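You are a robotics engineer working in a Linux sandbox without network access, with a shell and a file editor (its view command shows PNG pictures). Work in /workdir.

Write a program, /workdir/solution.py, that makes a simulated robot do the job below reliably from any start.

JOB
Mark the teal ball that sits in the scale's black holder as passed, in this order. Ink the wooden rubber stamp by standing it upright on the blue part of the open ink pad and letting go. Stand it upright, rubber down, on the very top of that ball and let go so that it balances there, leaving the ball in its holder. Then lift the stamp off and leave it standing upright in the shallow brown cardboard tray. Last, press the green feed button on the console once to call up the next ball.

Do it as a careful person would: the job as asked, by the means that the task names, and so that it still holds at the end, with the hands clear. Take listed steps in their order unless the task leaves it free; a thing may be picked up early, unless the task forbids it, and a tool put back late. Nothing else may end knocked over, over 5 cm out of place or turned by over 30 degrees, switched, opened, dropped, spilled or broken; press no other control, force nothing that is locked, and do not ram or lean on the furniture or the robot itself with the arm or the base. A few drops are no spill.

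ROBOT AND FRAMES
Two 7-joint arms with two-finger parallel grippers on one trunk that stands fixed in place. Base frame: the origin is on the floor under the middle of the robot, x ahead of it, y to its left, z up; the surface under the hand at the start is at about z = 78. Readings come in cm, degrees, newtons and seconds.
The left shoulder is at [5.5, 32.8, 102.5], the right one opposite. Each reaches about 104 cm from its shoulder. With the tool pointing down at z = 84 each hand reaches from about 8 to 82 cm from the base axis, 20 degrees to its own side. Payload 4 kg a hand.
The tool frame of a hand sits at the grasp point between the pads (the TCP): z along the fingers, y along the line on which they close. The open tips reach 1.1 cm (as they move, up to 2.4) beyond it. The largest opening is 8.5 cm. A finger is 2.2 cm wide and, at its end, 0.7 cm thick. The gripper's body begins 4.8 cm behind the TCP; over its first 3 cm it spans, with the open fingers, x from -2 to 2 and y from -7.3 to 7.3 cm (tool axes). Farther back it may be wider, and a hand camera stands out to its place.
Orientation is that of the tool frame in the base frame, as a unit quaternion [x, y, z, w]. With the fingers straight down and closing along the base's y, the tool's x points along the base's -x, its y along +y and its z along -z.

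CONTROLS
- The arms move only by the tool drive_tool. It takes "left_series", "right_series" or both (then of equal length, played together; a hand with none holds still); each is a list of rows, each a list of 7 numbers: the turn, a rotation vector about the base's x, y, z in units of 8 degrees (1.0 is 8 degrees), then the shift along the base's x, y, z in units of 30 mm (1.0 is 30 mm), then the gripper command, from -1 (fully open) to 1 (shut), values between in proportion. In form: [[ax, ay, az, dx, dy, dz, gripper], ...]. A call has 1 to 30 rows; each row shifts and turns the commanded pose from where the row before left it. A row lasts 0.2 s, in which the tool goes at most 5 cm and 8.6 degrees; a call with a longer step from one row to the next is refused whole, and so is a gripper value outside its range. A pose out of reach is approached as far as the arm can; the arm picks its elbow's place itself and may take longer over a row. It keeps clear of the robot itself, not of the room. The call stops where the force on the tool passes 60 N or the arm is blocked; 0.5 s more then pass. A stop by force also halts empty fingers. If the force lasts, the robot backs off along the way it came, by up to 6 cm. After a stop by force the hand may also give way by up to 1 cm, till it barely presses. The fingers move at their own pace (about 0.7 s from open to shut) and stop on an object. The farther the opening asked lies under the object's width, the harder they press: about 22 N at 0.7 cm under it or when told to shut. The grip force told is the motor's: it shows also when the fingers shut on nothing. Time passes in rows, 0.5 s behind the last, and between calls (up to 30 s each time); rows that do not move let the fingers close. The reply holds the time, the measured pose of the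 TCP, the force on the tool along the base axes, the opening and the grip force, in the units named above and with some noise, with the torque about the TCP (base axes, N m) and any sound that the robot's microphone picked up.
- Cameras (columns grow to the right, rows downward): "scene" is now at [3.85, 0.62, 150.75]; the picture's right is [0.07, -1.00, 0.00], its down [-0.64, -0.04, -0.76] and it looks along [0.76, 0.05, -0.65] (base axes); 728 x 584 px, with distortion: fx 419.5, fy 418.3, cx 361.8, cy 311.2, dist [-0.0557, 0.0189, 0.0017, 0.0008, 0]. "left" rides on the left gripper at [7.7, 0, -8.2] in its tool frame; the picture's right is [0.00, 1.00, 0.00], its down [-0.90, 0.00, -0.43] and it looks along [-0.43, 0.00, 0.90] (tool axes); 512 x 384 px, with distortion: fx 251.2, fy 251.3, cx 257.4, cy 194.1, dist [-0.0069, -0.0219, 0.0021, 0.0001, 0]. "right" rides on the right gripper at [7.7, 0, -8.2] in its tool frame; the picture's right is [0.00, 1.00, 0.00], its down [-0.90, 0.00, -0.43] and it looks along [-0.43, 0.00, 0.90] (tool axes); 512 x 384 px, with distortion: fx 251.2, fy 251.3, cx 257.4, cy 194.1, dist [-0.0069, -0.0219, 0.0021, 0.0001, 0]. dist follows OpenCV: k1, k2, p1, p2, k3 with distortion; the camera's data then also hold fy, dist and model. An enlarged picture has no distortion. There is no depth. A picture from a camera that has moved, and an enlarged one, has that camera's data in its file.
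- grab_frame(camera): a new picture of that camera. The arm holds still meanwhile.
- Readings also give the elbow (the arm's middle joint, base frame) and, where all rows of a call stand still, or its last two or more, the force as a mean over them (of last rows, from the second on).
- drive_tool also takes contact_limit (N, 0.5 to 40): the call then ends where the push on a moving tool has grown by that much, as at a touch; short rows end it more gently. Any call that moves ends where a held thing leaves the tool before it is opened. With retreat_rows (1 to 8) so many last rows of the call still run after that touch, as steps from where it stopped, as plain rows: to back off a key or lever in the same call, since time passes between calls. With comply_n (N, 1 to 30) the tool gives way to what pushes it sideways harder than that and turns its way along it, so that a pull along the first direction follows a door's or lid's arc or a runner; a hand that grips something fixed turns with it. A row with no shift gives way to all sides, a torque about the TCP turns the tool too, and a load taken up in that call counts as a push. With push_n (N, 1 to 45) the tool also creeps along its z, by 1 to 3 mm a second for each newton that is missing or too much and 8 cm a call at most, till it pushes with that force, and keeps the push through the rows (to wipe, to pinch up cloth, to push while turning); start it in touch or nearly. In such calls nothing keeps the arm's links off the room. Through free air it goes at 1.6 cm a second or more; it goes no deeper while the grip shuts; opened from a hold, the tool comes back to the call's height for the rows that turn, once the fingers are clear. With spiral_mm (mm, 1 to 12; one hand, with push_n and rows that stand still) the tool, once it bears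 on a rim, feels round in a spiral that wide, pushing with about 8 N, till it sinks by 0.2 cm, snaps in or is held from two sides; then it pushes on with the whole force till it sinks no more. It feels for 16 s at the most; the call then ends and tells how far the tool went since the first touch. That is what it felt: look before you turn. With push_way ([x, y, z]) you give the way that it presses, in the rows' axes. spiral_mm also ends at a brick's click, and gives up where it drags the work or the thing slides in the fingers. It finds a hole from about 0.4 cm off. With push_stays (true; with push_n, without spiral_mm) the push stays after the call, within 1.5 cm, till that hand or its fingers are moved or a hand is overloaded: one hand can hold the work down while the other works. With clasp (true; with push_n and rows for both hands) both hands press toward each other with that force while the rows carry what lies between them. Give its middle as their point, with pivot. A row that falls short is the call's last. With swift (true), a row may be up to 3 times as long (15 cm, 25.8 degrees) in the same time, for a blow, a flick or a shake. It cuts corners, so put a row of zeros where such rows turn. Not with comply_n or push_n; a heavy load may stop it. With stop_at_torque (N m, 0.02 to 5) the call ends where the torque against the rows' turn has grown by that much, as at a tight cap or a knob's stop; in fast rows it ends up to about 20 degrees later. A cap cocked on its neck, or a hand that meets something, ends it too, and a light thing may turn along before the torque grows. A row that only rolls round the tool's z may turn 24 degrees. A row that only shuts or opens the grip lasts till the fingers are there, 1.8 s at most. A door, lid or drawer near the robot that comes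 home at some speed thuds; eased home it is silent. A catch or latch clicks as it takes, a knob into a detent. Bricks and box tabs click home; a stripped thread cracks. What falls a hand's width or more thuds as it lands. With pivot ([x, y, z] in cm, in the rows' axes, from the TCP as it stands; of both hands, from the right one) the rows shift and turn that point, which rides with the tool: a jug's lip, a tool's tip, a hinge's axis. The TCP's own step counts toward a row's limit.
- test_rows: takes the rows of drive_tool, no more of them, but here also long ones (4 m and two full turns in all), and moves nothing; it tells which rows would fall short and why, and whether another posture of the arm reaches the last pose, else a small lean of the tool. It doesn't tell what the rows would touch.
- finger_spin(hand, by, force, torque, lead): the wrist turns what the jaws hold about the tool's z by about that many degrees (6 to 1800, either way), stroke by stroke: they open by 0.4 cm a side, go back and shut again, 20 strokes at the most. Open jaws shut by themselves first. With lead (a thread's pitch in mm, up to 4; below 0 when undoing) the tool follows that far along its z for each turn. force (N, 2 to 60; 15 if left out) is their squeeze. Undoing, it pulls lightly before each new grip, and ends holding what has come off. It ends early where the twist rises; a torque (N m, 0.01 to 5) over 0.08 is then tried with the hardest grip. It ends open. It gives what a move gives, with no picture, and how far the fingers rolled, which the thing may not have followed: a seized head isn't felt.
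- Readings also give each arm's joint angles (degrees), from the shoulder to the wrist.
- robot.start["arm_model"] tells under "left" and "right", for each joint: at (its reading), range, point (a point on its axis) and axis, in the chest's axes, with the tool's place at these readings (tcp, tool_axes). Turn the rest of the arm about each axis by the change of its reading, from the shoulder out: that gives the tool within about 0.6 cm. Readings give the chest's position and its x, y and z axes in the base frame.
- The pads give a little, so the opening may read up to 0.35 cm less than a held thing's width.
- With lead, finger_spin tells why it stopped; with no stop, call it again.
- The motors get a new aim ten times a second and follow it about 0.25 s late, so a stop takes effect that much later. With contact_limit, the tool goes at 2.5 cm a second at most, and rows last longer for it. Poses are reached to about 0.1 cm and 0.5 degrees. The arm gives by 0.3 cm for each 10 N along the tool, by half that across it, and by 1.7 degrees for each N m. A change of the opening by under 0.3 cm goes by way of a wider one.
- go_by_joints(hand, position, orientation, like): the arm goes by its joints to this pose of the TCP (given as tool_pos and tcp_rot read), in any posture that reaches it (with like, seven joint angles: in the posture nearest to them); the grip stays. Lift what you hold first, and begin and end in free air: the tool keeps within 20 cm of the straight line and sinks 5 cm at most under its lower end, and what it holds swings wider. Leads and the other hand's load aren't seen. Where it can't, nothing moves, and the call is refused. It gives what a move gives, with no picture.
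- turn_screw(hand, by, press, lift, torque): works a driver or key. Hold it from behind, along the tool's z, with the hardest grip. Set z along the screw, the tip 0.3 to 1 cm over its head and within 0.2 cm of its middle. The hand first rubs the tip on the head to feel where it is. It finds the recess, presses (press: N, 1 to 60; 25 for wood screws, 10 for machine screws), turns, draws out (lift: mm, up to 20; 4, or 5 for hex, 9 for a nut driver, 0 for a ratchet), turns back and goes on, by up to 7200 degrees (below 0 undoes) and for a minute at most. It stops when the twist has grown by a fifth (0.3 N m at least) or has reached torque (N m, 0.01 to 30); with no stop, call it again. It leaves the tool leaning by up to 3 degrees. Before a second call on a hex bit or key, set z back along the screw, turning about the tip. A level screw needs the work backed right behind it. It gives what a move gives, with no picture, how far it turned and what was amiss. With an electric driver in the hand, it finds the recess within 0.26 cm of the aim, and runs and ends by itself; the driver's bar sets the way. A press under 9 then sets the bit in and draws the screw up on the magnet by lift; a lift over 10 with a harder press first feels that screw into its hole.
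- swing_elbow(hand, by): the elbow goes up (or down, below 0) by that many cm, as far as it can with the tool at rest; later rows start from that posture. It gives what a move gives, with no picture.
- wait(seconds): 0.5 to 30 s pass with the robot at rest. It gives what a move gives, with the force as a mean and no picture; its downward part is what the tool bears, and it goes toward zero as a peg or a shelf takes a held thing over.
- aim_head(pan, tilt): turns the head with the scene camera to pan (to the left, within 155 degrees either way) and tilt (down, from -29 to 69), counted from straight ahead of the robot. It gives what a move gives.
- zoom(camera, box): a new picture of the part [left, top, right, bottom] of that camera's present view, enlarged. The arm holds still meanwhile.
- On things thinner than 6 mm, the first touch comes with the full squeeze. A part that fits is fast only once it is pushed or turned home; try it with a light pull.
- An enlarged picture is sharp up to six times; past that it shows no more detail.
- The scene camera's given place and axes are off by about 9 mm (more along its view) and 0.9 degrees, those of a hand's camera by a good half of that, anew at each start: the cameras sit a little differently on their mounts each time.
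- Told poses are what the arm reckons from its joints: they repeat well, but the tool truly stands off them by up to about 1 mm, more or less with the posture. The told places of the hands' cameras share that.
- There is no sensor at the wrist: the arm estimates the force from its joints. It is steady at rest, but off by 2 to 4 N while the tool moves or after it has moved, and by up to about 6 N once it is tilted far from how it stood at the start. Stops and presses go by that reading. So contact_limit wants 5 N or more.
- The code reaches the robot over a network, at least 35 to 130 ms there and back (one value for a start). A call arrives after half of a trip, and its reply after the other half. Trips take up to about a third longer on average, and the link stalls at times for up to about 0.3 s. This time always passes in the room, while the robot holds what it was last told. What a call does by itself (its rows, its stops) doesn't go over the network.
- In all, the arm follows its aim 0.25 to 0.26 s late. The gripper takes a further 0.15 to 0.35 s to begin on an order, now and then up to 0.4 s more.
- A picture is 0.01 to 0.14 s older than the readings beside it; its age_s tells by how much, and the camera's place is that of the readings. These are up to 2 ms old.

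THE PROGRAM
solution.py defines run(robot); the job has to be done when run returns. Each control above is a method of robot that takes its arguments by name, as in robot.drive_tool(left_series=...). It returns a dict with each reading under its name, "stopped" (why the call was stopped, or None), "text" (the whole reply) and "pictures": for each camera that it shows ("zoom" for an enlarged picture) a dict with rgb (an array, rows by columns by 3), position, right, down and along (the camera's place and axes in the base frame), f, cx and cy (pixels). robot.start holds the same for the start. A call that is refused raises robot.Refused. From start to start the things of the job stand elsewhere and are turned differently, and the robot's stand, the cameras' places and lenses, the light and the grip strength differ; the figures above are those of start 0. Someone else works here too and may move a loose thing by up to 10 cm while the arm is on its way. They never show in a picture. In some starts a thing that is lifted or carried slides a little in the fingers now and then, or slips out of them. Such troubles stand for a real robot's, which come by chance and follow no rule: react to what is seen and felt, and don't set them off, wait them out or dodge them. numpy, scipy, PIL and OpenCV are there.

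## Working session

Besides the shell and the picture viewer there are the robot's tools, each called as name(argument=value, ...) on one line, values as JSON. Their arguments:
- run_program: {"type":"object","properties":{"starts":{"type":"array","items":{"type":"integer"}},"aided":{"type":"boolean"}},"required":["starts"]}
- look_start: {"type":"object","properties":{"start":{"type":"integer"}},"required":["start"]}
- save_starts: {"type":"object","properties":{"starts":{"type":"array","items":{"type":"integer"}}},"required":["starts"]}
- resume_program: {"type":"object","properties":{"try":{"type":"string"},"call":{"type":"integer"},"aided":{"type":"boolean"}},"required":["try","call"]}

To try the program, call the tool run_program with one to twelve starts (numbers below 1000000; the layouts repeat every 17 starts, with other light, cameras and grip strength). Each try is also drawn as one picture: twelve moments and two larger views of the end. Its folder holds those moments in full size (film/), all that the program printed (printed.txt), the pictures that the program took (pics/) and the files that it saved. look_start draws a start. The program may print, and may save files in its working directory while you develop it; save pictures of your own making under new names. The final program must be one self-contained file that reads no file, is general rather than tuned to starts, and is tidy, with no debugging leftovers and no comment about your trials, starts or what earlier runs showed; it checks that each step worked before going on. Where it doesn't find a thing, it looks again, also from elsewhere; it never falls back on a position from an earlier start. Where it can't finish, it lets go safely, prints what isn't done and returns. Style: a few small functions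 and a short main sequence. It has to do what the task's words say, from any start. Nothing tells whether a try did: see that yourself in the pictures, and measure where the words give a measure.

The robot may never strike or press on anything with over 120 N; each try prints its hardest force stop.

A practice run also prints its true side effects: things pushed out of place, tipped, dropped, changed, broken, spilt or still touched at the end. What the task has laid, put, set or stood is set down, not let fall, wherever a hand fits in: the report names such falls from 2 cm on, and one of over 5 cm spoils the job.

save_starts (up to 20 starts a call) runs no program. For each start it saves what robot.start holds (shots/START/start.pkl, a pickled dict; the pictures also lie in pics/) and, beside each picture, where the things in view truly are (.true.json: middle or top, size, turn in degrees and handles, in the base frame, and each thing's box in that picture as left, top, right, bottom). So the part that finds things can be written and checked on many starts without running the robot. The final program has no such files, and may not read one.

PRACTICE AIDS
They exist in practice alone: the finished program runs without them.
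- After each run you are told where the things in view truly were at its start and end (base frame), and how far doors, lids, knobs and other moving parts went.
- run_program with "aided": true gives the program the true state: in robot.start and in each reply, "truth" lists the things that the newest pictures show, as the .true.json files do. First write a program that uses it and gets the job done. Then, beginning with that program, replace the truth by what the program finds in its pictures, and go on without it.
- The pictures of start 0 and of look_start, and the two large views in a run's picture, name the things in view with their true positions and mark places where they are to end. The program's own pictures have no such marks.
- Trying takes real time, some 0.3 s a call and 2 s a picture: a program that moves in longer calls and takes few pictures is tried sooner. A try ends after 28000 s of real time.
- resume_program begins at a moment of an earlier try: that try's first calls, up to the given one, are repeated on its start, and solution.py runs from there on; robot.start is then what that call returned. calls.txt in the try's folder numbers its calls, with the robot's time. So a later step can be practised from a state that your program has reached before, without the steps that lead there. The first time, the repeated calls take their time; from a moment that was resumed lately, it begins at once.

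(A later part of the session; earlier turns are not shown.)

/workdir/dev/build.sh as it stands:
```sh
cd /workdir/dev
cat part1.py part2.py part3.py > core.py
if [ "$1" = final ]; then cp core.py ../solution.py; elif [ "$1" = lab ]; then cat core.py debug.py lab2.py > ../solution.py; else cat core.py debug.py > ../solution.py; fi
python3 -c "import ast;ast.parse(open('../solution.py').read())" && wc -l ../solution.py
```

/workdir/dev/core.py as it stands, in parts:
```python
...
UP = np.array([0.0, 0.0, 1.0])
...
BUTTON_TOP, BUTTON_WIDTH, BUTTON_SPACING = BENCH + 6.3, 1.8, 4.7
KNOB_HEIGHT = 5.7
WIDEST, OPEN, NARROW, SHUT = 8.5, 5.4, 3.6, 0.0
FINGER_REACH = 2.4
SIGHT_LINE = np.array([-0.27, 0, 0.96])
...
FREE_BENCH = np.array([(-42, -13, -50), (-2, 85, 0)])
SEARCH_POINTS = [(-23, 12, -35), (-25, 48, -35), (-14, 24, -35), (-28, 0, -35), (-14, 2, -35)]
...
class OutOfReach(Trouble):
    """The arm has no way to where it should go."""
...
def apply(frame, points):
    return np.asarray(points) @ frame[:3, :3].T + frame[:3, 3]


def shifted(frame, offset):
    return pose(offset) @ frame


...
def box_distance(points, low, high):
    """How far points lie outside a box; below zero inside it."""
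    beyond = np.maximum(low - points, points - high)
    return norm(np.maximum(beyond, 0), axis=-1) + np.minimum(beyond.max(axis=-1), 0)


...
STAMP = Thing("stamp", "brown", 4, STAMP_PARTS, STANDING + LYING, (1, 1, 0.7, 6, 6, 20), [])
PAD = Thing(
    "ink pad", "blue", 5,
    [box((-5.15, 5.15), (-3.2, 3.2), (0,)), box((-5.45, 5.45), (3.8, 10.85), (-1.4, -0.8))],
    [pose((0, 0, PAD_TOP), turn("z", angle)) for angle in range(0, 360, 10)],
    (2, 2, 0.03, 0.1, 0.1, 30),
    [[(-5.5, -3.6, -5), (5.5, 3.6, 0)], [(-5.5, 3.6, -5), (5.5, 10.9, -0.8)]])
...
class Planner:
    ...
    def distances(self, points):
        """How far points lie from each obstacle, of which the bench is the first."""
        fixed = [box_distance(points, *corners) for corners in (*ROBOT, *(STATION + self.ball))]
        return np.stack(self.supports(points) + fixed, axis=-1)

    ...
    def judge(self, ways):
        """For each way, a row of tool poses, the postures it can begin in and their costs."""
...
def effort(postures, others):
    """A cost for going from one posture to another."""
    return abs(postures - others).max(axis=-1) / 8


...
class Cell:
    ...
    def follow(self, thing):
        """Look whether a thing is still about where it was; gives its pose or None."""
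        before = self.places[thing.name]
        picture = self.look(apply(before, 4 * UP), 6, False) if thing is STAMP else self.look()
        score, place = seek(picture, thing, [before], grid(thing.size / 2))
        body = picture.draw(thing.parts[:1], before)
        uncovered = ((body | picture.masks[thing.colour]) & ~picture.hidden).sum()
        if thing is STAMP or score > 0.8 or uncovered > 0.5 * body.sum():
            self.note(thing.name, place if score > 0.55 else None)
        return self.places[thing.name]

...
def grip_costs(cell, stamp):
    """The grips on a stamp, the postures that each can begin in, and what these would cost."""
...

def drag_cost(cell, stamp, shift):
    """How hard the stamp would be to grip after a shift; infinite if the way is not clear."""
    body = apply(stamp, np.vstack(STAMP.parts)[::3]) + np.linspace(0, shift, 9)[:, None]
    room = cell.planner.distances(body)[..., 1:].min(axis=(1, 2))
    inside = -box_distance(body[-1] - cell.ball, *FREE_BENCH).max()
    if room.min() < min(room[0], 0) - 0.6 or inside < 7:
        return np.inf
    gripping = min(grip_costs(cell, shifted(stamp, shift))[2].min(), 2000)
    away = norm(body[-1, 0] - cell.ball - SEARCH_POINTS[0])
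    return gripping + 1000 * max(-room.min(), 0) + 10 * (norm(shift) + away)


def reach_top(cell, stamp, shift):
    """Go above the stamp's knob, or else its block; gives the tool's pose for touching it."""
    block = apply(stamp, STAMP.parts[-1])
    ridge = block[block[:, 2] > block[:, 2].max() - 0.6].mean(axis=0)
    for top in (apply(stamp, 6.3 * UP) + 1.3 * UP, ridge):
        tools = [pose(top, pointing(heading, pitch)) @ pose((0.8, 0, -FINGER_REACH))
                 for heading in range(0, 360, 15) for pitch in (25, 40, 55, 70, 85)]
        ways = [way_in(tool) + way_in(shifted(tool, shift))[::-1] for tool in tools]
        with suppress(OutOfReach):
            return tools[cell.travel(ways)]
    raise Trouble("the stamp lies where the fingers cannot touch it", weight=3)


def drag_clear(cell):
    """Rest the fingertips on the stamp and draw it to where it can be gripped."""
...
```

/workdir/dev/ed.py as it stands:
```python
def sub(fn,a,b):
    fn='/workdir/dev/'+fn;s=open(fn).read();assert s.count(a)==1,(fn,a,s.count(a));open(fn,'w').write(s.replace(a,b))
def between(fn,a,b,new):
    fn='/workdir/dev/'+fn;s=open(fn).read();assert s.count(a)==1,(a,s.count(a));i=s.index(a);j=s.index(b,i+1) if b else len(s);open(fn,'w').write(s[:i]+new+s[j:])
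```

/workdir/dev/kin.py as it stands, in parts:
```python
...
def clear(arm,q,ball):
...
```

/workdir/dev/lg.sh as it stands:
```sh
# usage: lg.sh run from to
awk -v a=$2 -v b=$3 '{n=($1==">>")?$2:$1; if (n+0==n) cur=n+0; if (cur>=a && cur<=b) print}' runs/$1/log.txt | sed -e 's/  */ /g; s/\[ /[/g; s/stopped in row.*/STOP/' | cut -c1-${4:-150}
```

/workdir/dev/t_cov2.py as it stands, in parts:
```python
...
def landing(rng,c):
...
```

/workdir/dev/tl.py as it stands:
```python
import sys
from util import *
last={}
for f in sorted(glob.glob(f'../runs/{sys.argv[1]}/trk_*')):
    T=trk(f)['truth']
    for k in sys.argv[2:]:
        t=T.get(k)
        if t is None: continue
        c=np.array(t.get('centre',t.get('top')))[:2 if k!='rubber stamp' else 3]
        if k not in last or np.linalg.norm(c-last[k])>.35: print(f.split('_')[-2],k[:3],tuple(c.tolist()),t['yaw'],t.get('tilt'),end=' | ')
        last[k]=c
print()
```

```bash
cd /workdir/dev; python3 - <<'E'
from ed import *
sub('part3.py','''        if thing is STAMP or score > 0.8 or uncovered > 0.5 * body.sum():
''','''        if thing is not PAD or score > 0.8 or uncovered > 0.5 * body.sum():
''')
sub('part3.py','''        """Look whether a thing is still about where it was; gives its pose or None."""
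''','''        """Look whether a thing is still about where it was; gives its pose or None.

        The pad is small enough for the hand to cover it; it is then checked later.
        """
''')
between('part3.py','def drag_cost(cell, stamp, shift):','def reach_top(','''def drag_cost(cell, stamp, shift):
    """How hard the stamp would be to grip after a shift; infinite if the way is not clear."""
    spine = apply(stamp, SPINE) + np.linspace(0, shift, 25)[:, None]
    room = np.dstack([cell.planner.distances(spine)[..., 1:] - SPINE_RADIUS,
                      -box_distance(spine - cell.ball, *FREE_BENCH) - 8]).min(axis=1)
    intrusion = (np.minimum(room[0], 0) - room).max()
    if intrusion > 0.4:
        return np.inf
    gripping = min(grip_costs(cell, shifted(stamp, shift))[2].min(), 2000)
    away = norm(spine[-1, 0] - cell.ball - SEARCH_POINTS[0])
    return gripping + 1000 * max(intrusion, 0) + 10 * (norm(shift) + away)


''')
sub('part1.py','''KNOB_HEIGHT = 5.7
''','''KNOB_HEIGHT = 5.7
SPINE, SPINE_RADIUS = [(0, 0, 3.5), (0, 0, 6.1), (0, 0, 1), (-1.7, 0, 1), (1.7, 0, 1)], 1.3
''')
E
sh build.sh final; awk 'length>100' core.py; cat t_drag.py
```

```text
1164 ../solution.py
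from t_cov2 import *
from collections import Counter
class Stop(Exception):pass
class F2(Fake):
    def travel(s,ways):
        P,K=s.planner.judge(ways)
        if K.min()==np.inf:raise OutOfReach('x')
        b=np.unravel_index((K+effort(P,s.joints)).argmin(),K.shape);s.w=ways[b[0]];s.k=K[b];raise Stop
rng=np.random.default_rng(int(sys.argv[2]));N=int(sys.argv[1]);cnt=Counter();t0=time.time()
for k in range(N):
    if k%5==0:c=F2(k//5%17)
    f0=f=landing(rng,c);ch='';L=[]
    for it in range(5):
        c.places['stamp']=f
        if grip_costs(c,f)[2].min()<np.inf:break
        try:drag_clear(c)
        except Stop:
            s=(c.w[3]-c.w[2])[:3,3];f=shifted(f,s);ch+='D';L.append((*s[:2],c.k,-np.degrees(np.arcsin(c.w[2][2,2]))))
        except OutOfReach:ch+='R'
        except Trouble:ch+='X'
    cnt[ch]+=1
    if ch not in ('','D'):print(k,ch,(f0[:3,3]-c.ball).round(),np.array(L).round().astype(int).tolist())
    elif ch:cnt['pitch %d'%round(L[0][3])]+=1
print(cnt,time.time()-t0)
```

```bash
cd /workdir/dev; sed -n 1,32p t_cov2.py | cut -c1-200; nproc; cat > t_drag2.py <<'E'
import sys
from t_cov2 import *
import core
from collections import Counter
from multiprocessing import Pool
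import importlib.util
sp=importlib.util.spec_from_file_location('o','old/final_023.py');O=importlib.util.module_from_spec(sp);sp.loader.exec_module(O)
class Stop(Exception):pass
class F2(Fake):
    def travel(s,ways):
        P,K=s.planner.judge(ways)
        if K.min()==np.inf:raise s.M.OutOfReach('x')
        b=np.unravel_index((K+effort(P,s.joints)).argmin(),K.shape);s.w=ways[b[0]];raise Stop
def in_tray(c,f): return abs(apply(inv(c.places['tray'])@f,3.7*UP)[:2]).max()<12.5
def one(k):
    rng=np.random.default_rng(k);c=F2(k%17);f0=landing(rng,c);out=[]
    for M in (O,core):
        f=f0;ch='';c.M=M
        for it in range(5):
            c.places['stamp']=f
            if M.grip_costs(c,f)[2].min()<np.inf:break
            try:M.drag_clear(c)
            except Stop:
                g=shifted(f,(c.w[3]-c.w[2])[:3,3]);ch+='T' if in_tray(c,f)!=in_tray(c,g) else 'D';f=g
            except M.Trouble:ch+='X'
        out.append(ch)
    return k,out,(f0[:3,3]-c.ball).round()
if __name__=='__main__':
    R=Pool(4).map(one,range(int(sys.argv[1])),1)
    print('old',Counter(r[1][0] for r in R));print('new',Counter(r[1][1] for r in R))
    for r in R:
        if len(r[1][1])>2: print(r)
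E
OMP_NUM_THREADS=1 OPENBLAS_NUM_THREADS=1 timeout 560 python3 t_drag2.py 200
```

```text
from t_cov import *
import core
def gen(stamp,holds):
    downward = np.degrees(np.arctan2(-stamp[2, 1], -stamp[2, 0]))
    grips=[]
    for (site,skew,pitch,opening),roll in product(holds,(0,180)):
        tool = stamp @ pose(site, turn("ZX",(downward,skew))@pointing(0, pitch, roll))
        back = 2.25 - (1.25 - 1.1 * abs(tool[2, 0])) / max(-tool[2, 2], 0.1)
        if back < 1.7 and tool[2,2]<-0.35: grips.append((tool @ pose(-back * UP), opening))
    return grips
K=(0,0,6.3);Nk=(0,0,3.2)
sets={}
sets['base']=[(K,0,p,OPEN) for p in (-45,-30,-15,0,18,25,35,45,60)]+[(Nk,0,p,NARROW) for p in (-12,0,12)]
sets['pitch']=[(K,0,p,4.4) for p in (-60,-52,-45,-30,-15,0,18,25,35,45,52,60)]+[(Nk,0,p,NARROW) for p in (-20,-10,0,10,20)]
sets['skew30']=[(K,s,p,4.4) for p in (-60,-52,-45,-30,-15,0,18,25,35,45,52,60) for s in (0,-30,30)]+[(Nk,0,p,NARROW) for p in (-20,-10,0,10,20)]
sets['skew45']=[(K,s,p,4.4) for p in (-60,-52,-45,-30,-15,0,18,25,35,45,52,60) for s in (0,-22,22,-45,45)]+[(Nk,0,p,NARROW) for p in (-20,-10,0,10,20)]
sets['wing']=sets['skew30']+[((w,0,0.95),90,p,NARROW) for w in(-2.3,2.3) for p in (-52,-40,-20,0,20,40,52)]
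sets['wing+len']=sets['wing']+[((0,0,0.95),0,p,7.4) for p in (-52,-40,-20,0,20)]
def drag(c,f):
    top=apply(f,(0,0,1.0))*(1,1,0)+apply(f,STAMP.parts[-1])[:,2].max()*UP
    tools=[pose(top,pointing(c.planner.bearing(top)+h,p))@pose((1.1,0,-2.4)) for h in range(-90,91,15) for p in (15,25,35,50,65)]
    return c.planner.judge([way_in(t) for t in tools])[1].min()<np.inf
def landing(rng,c):
    pad=c.places['ink pad'][:2,3]-c.ball[:2];tray=c.places['tray'][:2,3]-c.ball[:2];b=np.array([-9,12.])
    while 1:
        u=rng.random();k=rng.random()
        if k<0.33:m=pad+(b-pad)*u;s=5+10*u
        elif k<0.55:m=b*(1+u);s=15
        else:m=tray+(b-tray)*u;s=5+10*u
        p=m+rng.normal(size=2)*s
        if p[0]<-37 or p[1]<-11 or p[0]>5:continue
        p[0]=min(p[0],-9)
2
old Counter({'': 169, 'D': 27, 'T': 2, 'DD': 1, 'XXXXX': 1})
new Counter({'': 177, 'D': 18, 'DD': 4, 'XDD': 1})
(60, ['DD', 'XDD'], array([-12.,  -6., -32.]))
```

```bash
cd /workdir/dev; sh build.sh lab
```

```text
1270 ../solution.py
```

run_program(starts=[17,19,21,22,24,28], aided=true)

```text
start 17: the program ran to its end; ended at 1158 s after 467 calls; force stops 0; side effects: stamp tipped; stamp was dropped, not set down; rubber stamp was let fall 5 cm into its place; picture: runs/028_start17/film.png
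truly, at the start (base frame, cm): rubber stamp middle [50.4, -8.3, 81.7], turned 115.0 degrees; ink pad top [57.1, 4.2, 79.4], turned 13.0 degrees; soccer ball middle [79.8, -16.9, 113.0], turned -90.0 degrees; box lid top [52.9, 34.0, 78.4], turned -90.0 degrees; feed button middle [75.8, 18.5, 83.9], slid to -0.0 (shut 0.0, open 0.4); index card middle [53.0, -48.0, 78.1], turned -87.0 degrees; box lid middle [52.9, 34.0, 80.0], turned -90.0 degrees; index card middle [53.0, -65.0, 78.1], turned -92.0 degrees; lid middle [76.0, -80.0, 99.0], turned -90.0 degrees
truly, at the end (base frame, cm): rubber stamp middle [63.4, 17.1, 79.5], turned 74.0 degrees; ink pad top [57.1, 4.2, 79.4], turned 13.0 degrees; soccer ball middle [79.8, -16.9, 113.0], turned -90.0 degrees; box lid top [52.9, 34.0, 78.4], turned -90.0 degrees; feed button middle [75.8, 18.5, 83.9], slid to -0.0 (shut 0.0, open 0.4); ink pad middle [56.3, 7.7, 78.8], turned 13.0 degrees; tare button middle [75.8, 9.1, 83.9], slid to -0.0 (shut 0.0, open 0.4); calibrate button middle [75.8, 4.4, 83.9], slid to -0.0 (shut 0.0, open 0.4); reset button middle [75.8, 13.8, 83.9], slid to -0.0 (shut 0.0, open 0.4); main switch middle [76.6, 25.5, 84.5], turned to 90.0 degrees (shut 0.0, open 90.0); box lid middle [52.9, 34.0, 80.0], turned -90.0 degrees; scale ball holder middle [79.9, -16.9, 100.5], slid to 0.06 (shut -0.1, open 0.4); air valve lever middle [79.1, 37.0, 84.0], turned to 90.0 degrees (shut 0.0, open 90.0); ball stand middle [100.0, 22.0, 79.4], turned -90.0 degrees
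truly, parts that move: feed button slides from 0 (shut) to 4 (open) mm: -0 at the start, -0 to -0 on the way, -0 at the end; scale ball holder slides from -1 (shut) to 4 (open) mm: 0.6 at the start, 0.6 to 0.6 on the way, 0.6 at the end; calibrate button slides from 0 (shut) to 4 (open) mm: -0 at the start, -0 to -0 on the way, -0 at the end; emergency stop slides from 0 (shut) to 8 (open) mm: 0 at the start, 0 to 0 on the way, 0 at the end; tare button slides from 0 (shut) to 4 (open) mm: -0 at the start, -0 to -0 on the way, -0 at the end; reset button slides from 0 (shut) to 4 (open) mm: -0 at the start, -0 to -0 on the way, -0 at the end; main switch turns from 0 (shut) to 90 (open) degrees: 90 at the start, 90 to 90 on the way, 90 at the end; air valve lever turns from 0 (shut) to 90 (open) degrees: 90 at the start, 90 to 90 on the way, 90 at the end
TEST release at [-18.  42.   0.]
ink_stamp: the stamp slipped (test)
TEST release at [-18.  47.   0.]
ink_stamp: the stamp slipped (test)
TEST release at [-18.  52.   0.]
ink_stamp: the stamp slipped (test)
TEST release at [-11.  36.   0.]
ink_stamp: the stamp slipped (test)
ink_stamp: the fingers did not get round the stamp
ink_stamp: the fingers did not get round the stamp
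ink_stamp: the fingers did not get round the stamp
ink_stamp: the fingers did not get round the stamp
ink_stamp: the fingers did not get round the stamp
ink_stamp: the fingers did not get round the stamp
ink_stamp: the fingers did not get round the stamp
Not done: ink stamp
Not done: mark ball
Not done: stow stamp
Not done: press feed
cpu 257

start 19: the program ran to its end; ended at 426 s after 249 calls; force stops 0; side effects: none; picture: runs/028_start19/film.png
truly, at the start (base frame, cm): rubber stamp middle [36.8, -11.0, 81.7], turned 110.0 degrees; ink pad top [42.7, 4.9, 79.4], turned 68.0 degrees; soccer ball middle [69.8, -21.9, 113.0], turned -90.0 degrees; box lid top [46.4, 30.8, 78.4], turned 90.0 degrees; feed button middle [65.8, 13.5, 83.9], slid to -0.0 (shut 0.0, open 0.4); scale ball holder middle [69.9, -21.9, 100.5], slid to 0.06 (shut -0.1, open 0.4); box lid middle [46.4, 30.8, 80.0], turned 90.0 degrees; calibrate button middle [65.8, -0.6, 83.9], slid to -0.0 (shut 0.0, open 0.4); emergency stop middle [72.9, -4.5, 85.9], slid to 0.0 (shut 0.0, open 0.8); main switch middle [66.6, 20.5, 84.5], turned to 90.0 degrees (shut 0.0, open 90.0); air valve lever middle [69.1, 32.0, 84.0], turned to 90.0 degrees (shut 0.0, open 90.0); tare button middle [65.8, 4.1, 83.9], slid to -0.0 (shut 0.0, open 0.4); ink pad middle [39.3, 6.2, 78.8], turned 68.0 degrees
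truly, at the end (base frame, cm): rubber stamp middle [46.4, 31.0, 82.1], turned -89.0 degrees; ink pad top [42.6, 4.8, 79.4], turned 68.0 degrees; soccer ball middle [69.8, -21.9, 113.0], turned -90.0 degrees; box lid top [46.3, 30.7, 78.4], turned 90.0 degrees; feed button middle [65.8, 13.5, 83.9], slid to -0.0 (shut 0.0, open 0.4); reset button middle [65.8, 8.8, 83.9], slid to -0.0 (shut 0.0, open 0.4); main switch middle [66.6, 20.5, 84.5], turned to 90.0 degrees (shut 0.0, open 90.0); tare button middle [65.8, 4.1, 83.9], slid to -0.0 (shut 0.0, open 0.4); calibrate button middle [65.8, -0.6, 83.9], slid to -0.0 (shut 0.0, open 0.4); emergency stop middle [72.9, -4.5, 85.9], slid to 0.0 (shut 0.0, open 0.8); air valve lever middle [69.1, 32.0, 84.0], turned to 90.0 degrees (shut 0.0, open 90.0); ink pad middle [39.3, 6.1, 78.8], turned 68.0 degrees; box lid middle [46.3, 30.7, 80.0], turned 90.0 degrees; ball stand middle [90.0, 17.0, 79.4], turned -90.0 degrees; test weight middle [81.0, 36.3, 80.9], turned -90.0 degrees; scale ball holder middle [69.9, -21.9, 100.5], slid to 0.06 (shut -0.1, open 0.4)
truly, parts that move: feed button slides from 0 (shut) to 4 (open) mm: -0 at the start, -0 to 4 on the way, -0 at the end; scale ball holder slides from -1 (shut) to 4 (open) mm: 0.6 at the start, 0.6 to 0.7 on the way, 0.6 at the end; calibrate button slides from 0 (shut) to 4 (open) mm: -0 at the start, -0 to -0 on the way, -0 at the end; emergency stop slides from 0 (shut) to 8 (open) mm: 0 at the start, 0 to 0 on the way, 0 at the end; main switch turns from 0 (shut) to 90 (open) degrees: 90 at the start, 90 to 90 on the way, 90 at the end; air valve lever turns from 0 (shut) to 90 (open) degrees: 90 at the start, 90 to 90 on the way, 90 at the end; tare button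 slides from 0 (shut) to 4 (open) mm: -0 at the start, -0 to -0 on the way, -0 at the end; reset button slides from 0 (shut) to 4 (open) mm: -0 at the start, -0 to -0 on the way, -0 at the end
ink_stamp: the stamp slipped out of the fingers
TEST release at [-26.  44.   0.]
mark_ball: the stamp slipped (test)
TEST release at [-15.  46.   0.]
ink_stamp: the stamp slipped (test)
TEST release at [-15.  49.   0.]
ink_stamp: the stamp slipped (test)
ink_stamp: the stamp slipped out of the fingers
TEST release at [-10.  30.   0.]
ink_stamp: the stamp slipped (test)
cpu 85

start 21: the program ran to its end; ended at 679 s after 351 calls; force stops 0; side effects: none; picture: runs/028_start21/film.png
truly, at the start (base frame, cm): rubber stamp middle [40.0, -19.0, 81.7], turned -9.0 degrees; ink pad top [59.7, -1.3, 79.4], turned 22.0 degrees; soccer ball middle [74.8, -21.9, 113.0], turned -90.0 degrees; box lid top [46.1, 29.0, 78.4], turned -90.0 degrees; feed button middle [70.8, 13.5, 83.9], slid to -0.0 (shut 0.0, open 0.4); scale ball holder middle [74.9, -21.9, 100.5], slid to 0.06 (shut -0.1, open 0.4); box lid middle [46.1, 29.0, 80.0], turned -90.0 degrees; ink pad middle [58.3, 2.1, 78.8], turned 22.0 degrees; calibrate button middle [70.8, -0.6, 83.9], slid to -0.0 (shut 0.0, open 0.4); emergency stop middle [77.9, -4.5, 85.9], slid to 0.0 (shut 0.0, open 0.8)
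truly, at the end (base frame, cm): rubber stamp middle [46.0, 28.3, 82.1], turned 59.0 degrees; ink pad top [59.9, -1.1, 79.4], turned 22.0 degrees; soccer ball middle [74.8, -21.9, 113.0], turned -90.0 degrees; box lid top [45.9, 28.3, 78.4], turned -92.0 degrees; feed button middle [70.8, 13.5, 83.9], slid to -0.0 (shut 0.0, open 0.4); reset button middle [70.8, 8.8, 83.9], slid to -0.0 (shut 0.0, open 0.4); tare button middle [70.8, 4.1, 83.9], slid to -0.0 (shut 0.0, open 0.4); main switch middle [71.6, 20.5, 84.5], turned to 90.0 degrees (shut 0.0, open 90.0); calibrate button middle [70.8, -0.6, 83.9], slid to -0.0 (shut 0.0, open 0.4); emergency stop middle [77.9, -4.5, 85.9], slid to 0.0 (shut 0.0, open 0.8); ink pad middle [58.6, 2.3, 78.8], turned 22.0 degrees; air valve lever middle [74.1, 32.0, 84.0], turned to 90.0 degrees (shut 0.0, open 90.0); box lid middle [45.9, 28.3, 80.0], turned -92.0 degrees; ball stand middle [95.0, 17.0, 79.4], turned -90.0 degrees; test weight middle [80.1, 40.5, 80.9], turned -90.0 degrees; scale ball holder middle [74.9, -21.9, 100.5], slid to 0.06 (shut -0.1, open 0.4)
truly, parts that move: feed button slides from 0 (shut) to 4 (open) mm: -0 at the start, -0 to 4 on the way, -0 at the end; scale ball holder slides from -1 (shut) to 4 (open) mm: 0.6 at the start, 0.6 to 0.7 on the way, 0.6 at the end; calibrate button slides from 0 (shut) to 4 (open) mm: -0 at the start, -0 to -0 on the way, -0 at the end; emergency stop slides from 0 (shut) to 8 (open) mm: 0 at the start, 0 to 0 on the way, 0 at the end; tare button slides from 0 (shut) to 4 (open) mm: -0 at the start, -0 to -0 on the way, -0 at the end; reset button slides from 0 (shut) to 4 (open) mm: -0 at the start, -0 to -0 on the way, -0 at the end; main switch turns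 from 0 (shut) to 90 (open) degrees: 90 at the start, 90 to 90 on the way, 90 at the end; air valve lever turns from 0 (shut) to 90 (open) degrees: 90 at the start, 90 to 90 on the way, 90 at the end
TEST release at [-20.  35.   0.]
ink_stamp: the stamp slipped (test)
TEST release at [-12.  13.   0.]
mark_ball: the stamp slipped (test)
TEST release at [-12.  54.   0.]
ink_stamp: the stamp slipped (test)
ink_stamp: the fingers did not get round the stamp
ink_stamp: the arm cannot get there
ink_stamp: the stamp slipped out of the fingers
ink_stamp: the arm cannot get there
TEST release at [-21.  53.   0.]
mark_ball: the stamp slipped (test)
cpu 130

start 22: the program ran to its end; ended at 298 s after 143 calls; force stops 0; side effects: stamp tipped; stamp is still touched; picture: runs/028_start22/film.png
truly, at the start (base frame, cm): rubber stamp middle [44.1, -14.8, 81.7], turned 93.0 degrees; ink pad top [49.8, 4.9, 79.4], turned -92.0 degrees; soccer ball middle [74.8, -21.9, 113.0], turned -90.0 degrees; box lid top [48.1, 26.3, 78.4], turned 172.0 degrees; feed button middle [70.8, 13.5, 83.9], slid to -0.0 (shut 0.0, open 0.4); scale ball holder middle [74.9, -21.9, 100.5], slid to 0.06 (shut -0.1, open 0.4); box lid middle [48.1, 26.3, 80.0], turned 172.0 degrees; calibrate button middle [70.8, -0.6, 83.9], slid to -0.0 (shut 0.0, open 0.4); emergency stop middle [77.9, -4.5, 85.9], slid to 0.0 (shut 0.0, open 0.8); ink pad middle [53.4, 4.8, 78.8], turned -92.0 degrees
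truly, at the end (base frame, cm): rubber stamp middle [48.3, 13.1, 86.9], turned -159.0 degrees; ink pad top [49.8, 4.9, 79.4], turned -92.0 degrees; soccer ball middle [74.8, -21.9, 113.0], turned -90.0 degrees; box lid top [48.1, 26.4, 78.4], turned 172.0 degrees; box lid middle [48.1, 26.4, 80.0], turned 172.0 degrees; ink pad middle [53.4, 4.7, 78.8], turned -92.0 degrees; reset button middle [70.8, 8.8, 83.9], slid to -0.0 (shut 0.0, open 0.4); main switch middle [71.6, 20.5, 84.5], turned to 90.0 degrees (shut 0.0, open 90.0); tare button middle [70.8, 4.1, 83.9], slid to -0.0 (shut 0.0, open 0.4); calibrate button middle [70.8, -0.6, 83.9], slid to -0.0 (shut 0.0, open 0.4); air valve lever middle [74.1, 32.0, 84.0], turned to 90.0 degrees (shut 0.0, open 90.0); emergency stop middle [77.9, -4.5, 85.9], slid to 0.0 (shut 0.0, open 0.8); pressure gauge middle [70.0, 48.9, 79.1], turned -90.0 degrees; test weight middle [86.0, 37.5, 80.9], turned -90.0 degrees
truly, parts that move: feed button slides from 0 (shut) to 4 (open) mm: -0 at the start, -0 to -0 on the way, -0 at the end; scale ball holder slides from -1 (shut) to 4 (open) mm: 0.6 at the start, 0.6 to 0.6 on the way, 0.6 at the end; calibrate button slides from 0 (shut) to 4 (open) mm: -0 at the start, -0 to -0 on the way, -0 at the end; emergency stop slides from 0 (shut) to 8 (open) mm: 0 at the start, 0 to 0 on the way, 0 at the end; tare button slides from 0 (shut) to 4 (open) mm: -0 at the start, -0 to -0 on the way, -0 at the end; reset button slides from 0 (shut) to 4 (open) mm: -0 at the start, -0 to -0 on the way, -0 at the end; main switch turns from 0 (shut) to 90 (open) degrees: 90 at the start, 90 to 90 on the way, 90 at the end; air valve lever turns from 0 (shut) to 90 (open) degrees: 90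 at the start, 90 to 90 on the way, 90 at the end
TEST release at [-30.  52.   0.]
ink_stamp: the stamp slipped (test)
TEST release at [-27.  50.   0.]
ink_stamp: the stamp slipped (test)
TEST release at [-13.  14.   0.]
ink_stamp: the stamp slipped (test)
TEST release at [-26.  33.   0.]
ink_stamp: the stamp slipped (test)
ink_stamp: the arm cannot get there
ink_stamp: the arm cannot get there
ink_stamp: the arm cannot get there
ink_stamp: the arm cannot get there
ink_stamp: the arm cannot get there
ink_stamp: the arm cannot get there
ink_stamp: the arm cannot get there
ink_stamp: the arm cannot get there
ink_stamp: the arm cannot get there
ink_stamp: the arm cannot get there
ink_stamp: the arm cannot get there
ink_stamp: the arm cannot get there
ink_stamp: the arm cannot get there
ink_stamp: the arm cannot get there
ink_stamp: the arm cannot get there
ink_stamp: the arm cannot get there
ink_stamp: the arm cannot get there
ink_stamp: the arm cannot get there
ink_stamp: the arm cannot get there
ink_stamp: the arm cannot get there
ink_stamp: the arm cannot get there
Not done: ink stamp
Not done: mark ball
Not done: stow stamp
Not done: press feed
cpu 97

start 24: the program ran to its end; ended at 550 s after 297 calls; force stops 0; side effects: none; picture: runs/028_start24/film.png
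truly, at the start (base frame, cm): rubber stamp middle [34.7, -9.3, 81.7], turned 125.0 degrees; ink pad top [44.7, 1.3, 79.4], turned -84.0 degrees; soccer ball middle [69.8, -16.9, 113.0], turned -90.0 degrees; box lid top [43.5, 32.9, 78.4], turned 106.0 degrees; feed button middle [65.8, 18.5, 83.9], slid to -0.0 (shut 0.0, open 0.4); scale ball holder middle [69.9, -16.9, 100.5], slid to 0.06 (shut -0.1, open 0.4); box lid middle [43.5, 32.9, 80.0], turned 106.0 degrees; main switch middle [66.6, 25.5, 84.5], turned to 90.0 degrees (shut 0.0, open 90.0); ink pad middle [48.3, 1.7, 78.8], turned -84.0 degrees; air valve lever middle [69.1, 37.0, 84.0], turned to 90.0 degrees (shut 0.0, open 90.0); emergency stop middle [72.9, 0.5, 85.9], slid to 0.0 (shut 0.0, open 0.8); calibrate button middle [65.8, 4.4, 83.9], slid to -0.0 (shut 0.0, open 0.4); index card middle [43.0, -48.0, 78.1], turned -87.0 degrees
truly, at the end (base frame, cm): rubber stamp middle [43.6, 32.9, 82.1], turned 35.0 degrees; ink pad top [44.4, 1.3, 79.4], turned -85.0 degrees; soccer ball middle [69.8, -16.9, 113.0], turned -90.0 degrees; box lid top [43.4, 32.9, 78.4], turned 106.0 degrees; feed button middle [65.8, 18.5, 83.9], slid to -0.0 (shut 0.0, open 0.4); reset button middle [65.8, 13.8, 83.9], slid to -0.0 (shut 0.0, open 0.4); tare button middle [65.8, 9.1, 83.9], slid to -0.0 (shut 0.0, open 0.4); main switch middle [66.6, 25.5, 84.5], turned to 90.0 degrees (shut 0.0, open 90.0); calibrate button middle [65.8, 4.4, 83.9], slid to -0.0 (shut 0.0, open 0.4); emergency stop middle [72.9, 0.5, 85.9], slid to 0.0 (shut 0.0, open 0.8); air valve lever middle [69.1, 37.0, 84.0], turned to 90.0 degrees (shut 0.0, open 90.0); ink pad middle [48.0, 1.6, 78.8], turned -85.0 degrees; box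 lid middle [43.4, 32.9, 80.0], turned 106.0 degrees; ball stand middle [90.0, 22.0, 79.4], turned -90.0 degrees; scale ball holder middle [69.9, -16.9, 100.5], slid to 0.06 (shut -0.1, open 0.4); test weight middle [76.3, 45.5, 80.9], turned -90.0 degrees
truly, parts that move: feed button slides from 0 (shut) to 4 (open) mm: -0 at the start, -0 to 4 on the way, -0 at the end; scale ball holder slides from -1 (shut) to 4 (open) mm: 0.6 at the start, 0.6 to 0.7 on the way, 0.6 at the end; main switch turns from 0 (shut) to 90 (open) degrees: 90 at the start, 90 to 90 on the way, 90 at the end; air valve lever turns from 0 (shut) to 90 (open) degrees: 90 at the start, 90 to 90 on the way, 90 at the end; emergency stop slides from 0 (shut) to 8 (open) mm: 0 at the start, 0 to 0 on the way, 0 at the end; calibrate button slides from 0 (shut) to 4 (open) mm: -0 at the start, -0 to -0 on the way, -0 at the end; tare button slides from 0 (shut) to 4 (open) mm: -0 at the start, -0 to -0 on the way, -0 at the end; reset button slides from 0 (shut) to 4 (open) mm: -0 at the start, -0 to -0 on the way, -0 at the end
TEST release at [-24.  40.   0.]
ink_stamp: the stamp slipped (test)
TEST release at [-10.  21.   0.]
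ink_stamp: the stamp slipped (test)
TEST release at [-10.  -6.   0.]
ink_stamp: the stamp slipped (test)
TEST release at [-16.  43.   0.]
ink_stamp: the stamp slipped (test)
stow_stamp: the stamp slipped out of the fingers
stow_stamp: the arm cannot get there
stow_stamp: the stamp slipped out of the fingers
stow_stamp: the arm cannot get there
stow_stamp: the arm cannot get there
cpu 90

start 28: the program ran to its end; ended at 443 s after 251 calls; force stops 0; side effects: none; picture: runs/028_start28/film.png
truly, at the start (base frame, cm): rubber stamp middle [51.9, -21.3, 81.7], turned 56.0 degrees; ink pad top [55.5, -5.7, 79.4], turned 67.0 degrees; soccer ball middle [79.8, -16.9, 113.0], turned -90.0 degrees; box lid top [52.2, 30.2, 78.4], turned 4.0 degrees; feed button middle [75.8, 18.5, 83.9], slid to -0.0 (shut 0.0, open 0.4); index card middle [53.0, -48.0, 78.1], turned -87.0 degrees; box lid middle [52.2, 30.2, 80.0], turned 4.0 degrees; index card middle [53.0, -65.0, 78.1], turned -92.0 degrees
truly, at the end (base frame, cm): rubber stamp middle [52.2, 30.1, 82.1], turned 135.0 degrees; ink pad top [55.5, -5.7, 79.4], turned 67.0 degrees; soccer ball middle [79.8, -16.9, 113.0], turned -90.0 degrees; box lid top [52.2, 30.2, 78.4], turned 4.0 degrees; feed button middle [75.8, 18.5, 83.9], slid to -0.0 (shut 0.0, open 0.4); reset button middle [75.8, 13.8, 83.9], slid to -0.0 (shut 0.0, open 0.4); tare button middle [75.8, 9.1, 83.9], slid to -0.0 (shut 0.0, open 0.4); main switch middle [76.6, 25.5, 84.5], turned to 90.0 degrees (shut 0.0, open 90.0); calibrate button middle [75.8, 4.4, 83.9], slid to -0.0 (shut 0.0, open 0.4); emergency stop middle [82.9, 0.5, 85.9], slid to 0.0 (shut 0.0, open 0.8); air valve lever middle [79.1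, 37.0, 84.0], turned to 90.0 degrees (shut 0.0, open 90.0); test weight middle [91.0, 33.0, 80.9], turned -90.0 degrees; box lid middle [52.2, 30.2, 80.0], turned 4.0 degrees; ball stand middle [100.0, 22.0, 79.4], turned -90.0 degrees; ink pad middle [52.2, -4.3, 78.8], turned 67.0 degrees; pressure gauge middle [75.0, 44.4, 79.1], turned -90.0 degrees
truly, parts that move: feed button slides from 0 (shut) to 4 (open) mm: -0 at the start, -0 to 4 on the way, -0 at the end; scale ball holder slides from -1 (shut) to 4 (open) mm: 0.6 at the start, 0.6 to 0.8 on the way, 0.6 at the end; calibrate button slides from 0 (shut) to 4 (open) mm: -0 at the start, -0 to -0 on the way, -0 at the end; emergency stop slides from 0 (shut) to 8 (open) mm: 0 at the start, 0 to 0 on the way, 0 at the end; tare button slides from 0 (shut) to 4 (open) mm: -0 at the start, -0 to -0 on the way, -0 at the end; reset button slides from 0 (shut) to 4 (open) mm: -0 at the start, -0 to -0 on the way, -0 at the end; main switch turns from 0 (shut) to 90 (open) degrees: 90 at the start, 90 to 90 on the way, 90 at the end; air valve lever turns from 0 (shut) to 90 (open) degrees: 90 at the start, 90 to 90 on the way, 90 at the end
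TEST release at [-19.  54.   0.]
ink_stamp: the stamp slipped (test)
ink_stamp: the arm cannot get there
ink_stamp: the arm cannot get there
TEST release at [-30.  41.   0.]
mark_ball: the stamp slipped (test)
TEST release at [-22.  32.   0.]
ink_stamp: the stamp slipped (test)
TEST release at [-18.  49.   0.]
ink_stamp: the stamp slipped (test)
cpu 80
```

```bash
cd /workdir/dev; sh build.sh final; cd ..; sh dev/lg.sh 028_start22 126 143 120 | grep -vE 'swing|lean' | head -26; echo; cd dev; python3 tl.py 028_start17 'rubber stamp' | cut -c1-1500; cd ..; grep -E '>> [0-9]+ drag|grip|^[a-zT]' runs/028_start17/log.txt | sed -e 's/  */ /g; s/\[ /[/g; s/cpu.*//' | tail -n +10 | head -16
```

```text
1164 ../solution.py
 126 track stamp 0.41 at [47.86 8.76 84.45] d [0.32 -1.09 1.05] tilt 100.5 err [-0.23 -0.71 1.38] yaw -163/-157.0 tilt 5
 127 detect stamp 0.34 at [52.03 9.34 81.36] d tilt 104.6 err [0.26 -4. -1.97] yaw 2/-157.0 tilt 52 cpu 4.7
 128 detect stamp 0.57 at [52.5 14. 81.76] d tilt 106.2 err [7.74 1.81 -1.67] yaw -164/-157.0 tilt 52 cpu 4.3
 128 detect stamp 0.62 at [56.63 19.6 83.92] d tilt 134.6 err [9.54 4.1 -1.07] yaw 56/-157.0 tilt 52 cpu 1.0
129 go_by 267.7 [50.64 11.61 112.6 ] [27 29 -30 62 14 67 0] gap 9.3@8 F [1.1, 1.6, 0.2] w 5.43 like 0 
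 130 detect stamp 0.72 at [50.3 10.43 81.99] d tilt 113.9 err [0.44 0.27 -1.91] yaw -57/-157.0 tilt 52 cpu 3.3
 130 detect stamp 0.84 at [48.87 10.39 84.21] d tilt 126.1 err [-0.02 0.2 -0.37] yaw -128/-157.0 tilt 52 cpu 1.0
131 go_by 274.2 [41.24 3.96 112.89] [26 11 -27 86 12 60 -16] gap 12.5@5 F [0.4, -0.2, 0.5] w 5.43 like 2 
 132 detect stamp 0.79 at [47.96 9.54 81.89] d tilt 94.1 err [0.06 0.12 -0.77] yaw 176/-157.0 tilt 52 cpu 2.4
 132 detect stamp 0.86 at [47.82 9.85 82.86] d tilt 106.5 err [0.05 0.27 -0.59] yaw -164/-157.0 tilt 52 cpu 1.1
 132 grip heading -97 pitch 88 x_z 0.03 in stamp [-0.82 0.56 6.03] 4.8 cpu 19.5
133 go_by 281.8 [45.04 28.53 127.4 ] [30 23 -29 74 -29 23 -6] gap 12.0@8 F [-0.1, 1.2, 0.1] w 5.43 like 0 
134 go_by 284.6 [63.24 28.65 133.83] [34 34 -28 63 -70 -13 2] gap 11.0@8 F [1.2, 2.1, 0.9] w 5.43 like 2 
135 go_by 287.5 [69.98 19.35 112.56] [36 46 -31 52 -111 -51 13] gap 12.9@8 F [1.1, 0.4, 1.8] w 5.43 like 1 
136 go_by 290.3 [48.52 15.96 92.51] [40 58 -33 41 -152 -88 22] gap 10.9@3 F [1.7, 0.6, 1.0] w 5.43 like 3 
 137 track stamp 0.66 at [47.96 9.62 83.12] d [0.19 -0.19 -0.16] tilt 99.4 err [0.02 0.16 0.12] yaw -173/-157.0 tilt 52 
138 drive 293.5 [48.48 15.83 87.19] [38 60 -33 47 -151 -80 20] gap 5.7@3 F [1.1, 1.0, 0.4] w 5.43 15 
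 139 track stamp 0.71 at [47.91 9.41 82.96] d [-0.05 -0.21 -0.16] tilt 92.3 err [-0.03 -0. 0.41] yaw 179/-157.0 tilt 52 
140 drive 295.8 [48.4 15.43 83.63] [37 61 -33 52 -149 -75 19] gap 2.3@3 F [0.6, -0.1, 1.3] w 4.85 15 
141 drive 297.2 [48.37 15.43 83.65] [38 62 -33 51 -149 -76 19] gap 2.3@3 F [0.6, -1.0, -0.2] w 2.93 
142 drive 298.2 [48.33 15.44 88.11] [38 59 -33 47 -151 -81 21] gap 6.6@3 F [0.1, -0.3, -0.9] w 2.93 
 143 held stamp 0.51 at [47.93 9.45 86.66] d [0.05 0.03 -0.76] tilt 84.8 err [0.01 0.01 0.1 ] yaw 168/-159.0 tilt 52 cpu
 >> 143 carry
ink_stamp: the arm cannot get there
 >> 143 free_hand
 >> 143 carry

022 rub (50.4, -8.3, 81.7) 115.0 0 | 040 rub (50.4, -8.3, 86.2) 115.0 1 | 048 rub (59.8, 25.5, 82.1) -157.0 0 | 061 rub (59.7, 25.6, 86.5) -157.0 0 | 069 rub (59.6, 31.5, 82.1) 163.0 0 | 079 rub (59.7, 31.5, 86.6) 163.0 1 | 089 rub (60.9, 33.5, 82.1) 120.0 0 | 101 rub (61.0, 33.5, 86.6) 120.0 0 | 109 rub (65.0, 17.1, 79.5) 84.0 89 | 227 rub (64.6, 17.8, 79.5) 78.0 89 | 308 rub (64.3, 17.1, 79.5) 80.0 89 | 328 rub (64.4, 16.8, 79.5) 80.0 89 | 408 rub (63.8, 17.1, 79.5) 77.0 89 | 
 92 grip heading 45 pitch 46 x_z 0.70 in stamp [-0. -0. 5.7] 5.4 
TEST release at [-11. 36. 0.]
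ink_stamp: the stamp slipped (test)
 112 no grip
 >> 112 drag_clear
 124 no grip
 >> 124 drag_clear
 136 no grip
 >> 136 drag_clear
 148 no grip
 >> 148 drag_clear
 158 no grip
 >> 158 drag_clear
ink_stamp: the fingers did not get round the stamp
 168 no grip
 >> 168 drag_clear
```

```bash
cd /workdir; ls; ls dev; wc -l dev/part*.py solution.py; ls runs | tail -20
```

```text
dev
pics
runs
shots
solution.py
start0
a.png
aided1.py
b.png
build.sh
col.py
common.py
core.py
debug.py
ed.py
f20478.png
falls.py
fol.pkl
kin.py
lab1.py
lab2.py
lab3.py
lg.sh
m0.png
m1.png
m2.png
meas.py
ml.png
mont.py
mr.png
old
p12.py
part1.py
part2.py
part3.py
pr.sh
summ.py
t_20478.py
t_52.py
t_aim.py
t_ball.py
t_blk.py
t_box.py
t_box2.py
t_btn.py
t_cap.py
t_cast.py
t_chain.py
t_cov.py
t_cov2.py
t_det.py
t_det2.py
t_det2p.py
t_drag.py
t_drag2.py
t_fol.py
t_fp.py
t_gate.py
t_gate2.py
t_held.py
t_held2.py
t_kin.py
t_like.py
t_mask.py
t_mk.py
t_model.py
t_pad.py
t_padhid.py
t_ref.py
t_route.py
t_scene.py
t_seek.py
t_show.py
t_showdet.py
t_teal.py
t_top.py
t_tri.py
t_trk.py
t_trk2.py
t_views.py
tl.py
util.py
v023.png
v024.png
verify.py
   477 dev/part1.py
   195 dev/part2.py
   492 dev/part3.py
  1164 solution.py
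  2328 total
024_start70
024_start71
024_start72
024_start73
024_start77779
024_start9277
025_start20478
026_start20478
027_start1
027_start15
027_start17
027_start3
027_start6
027_start9
028_start17
028_start19
028_start21
028_start22
028_start24
028_start28
```

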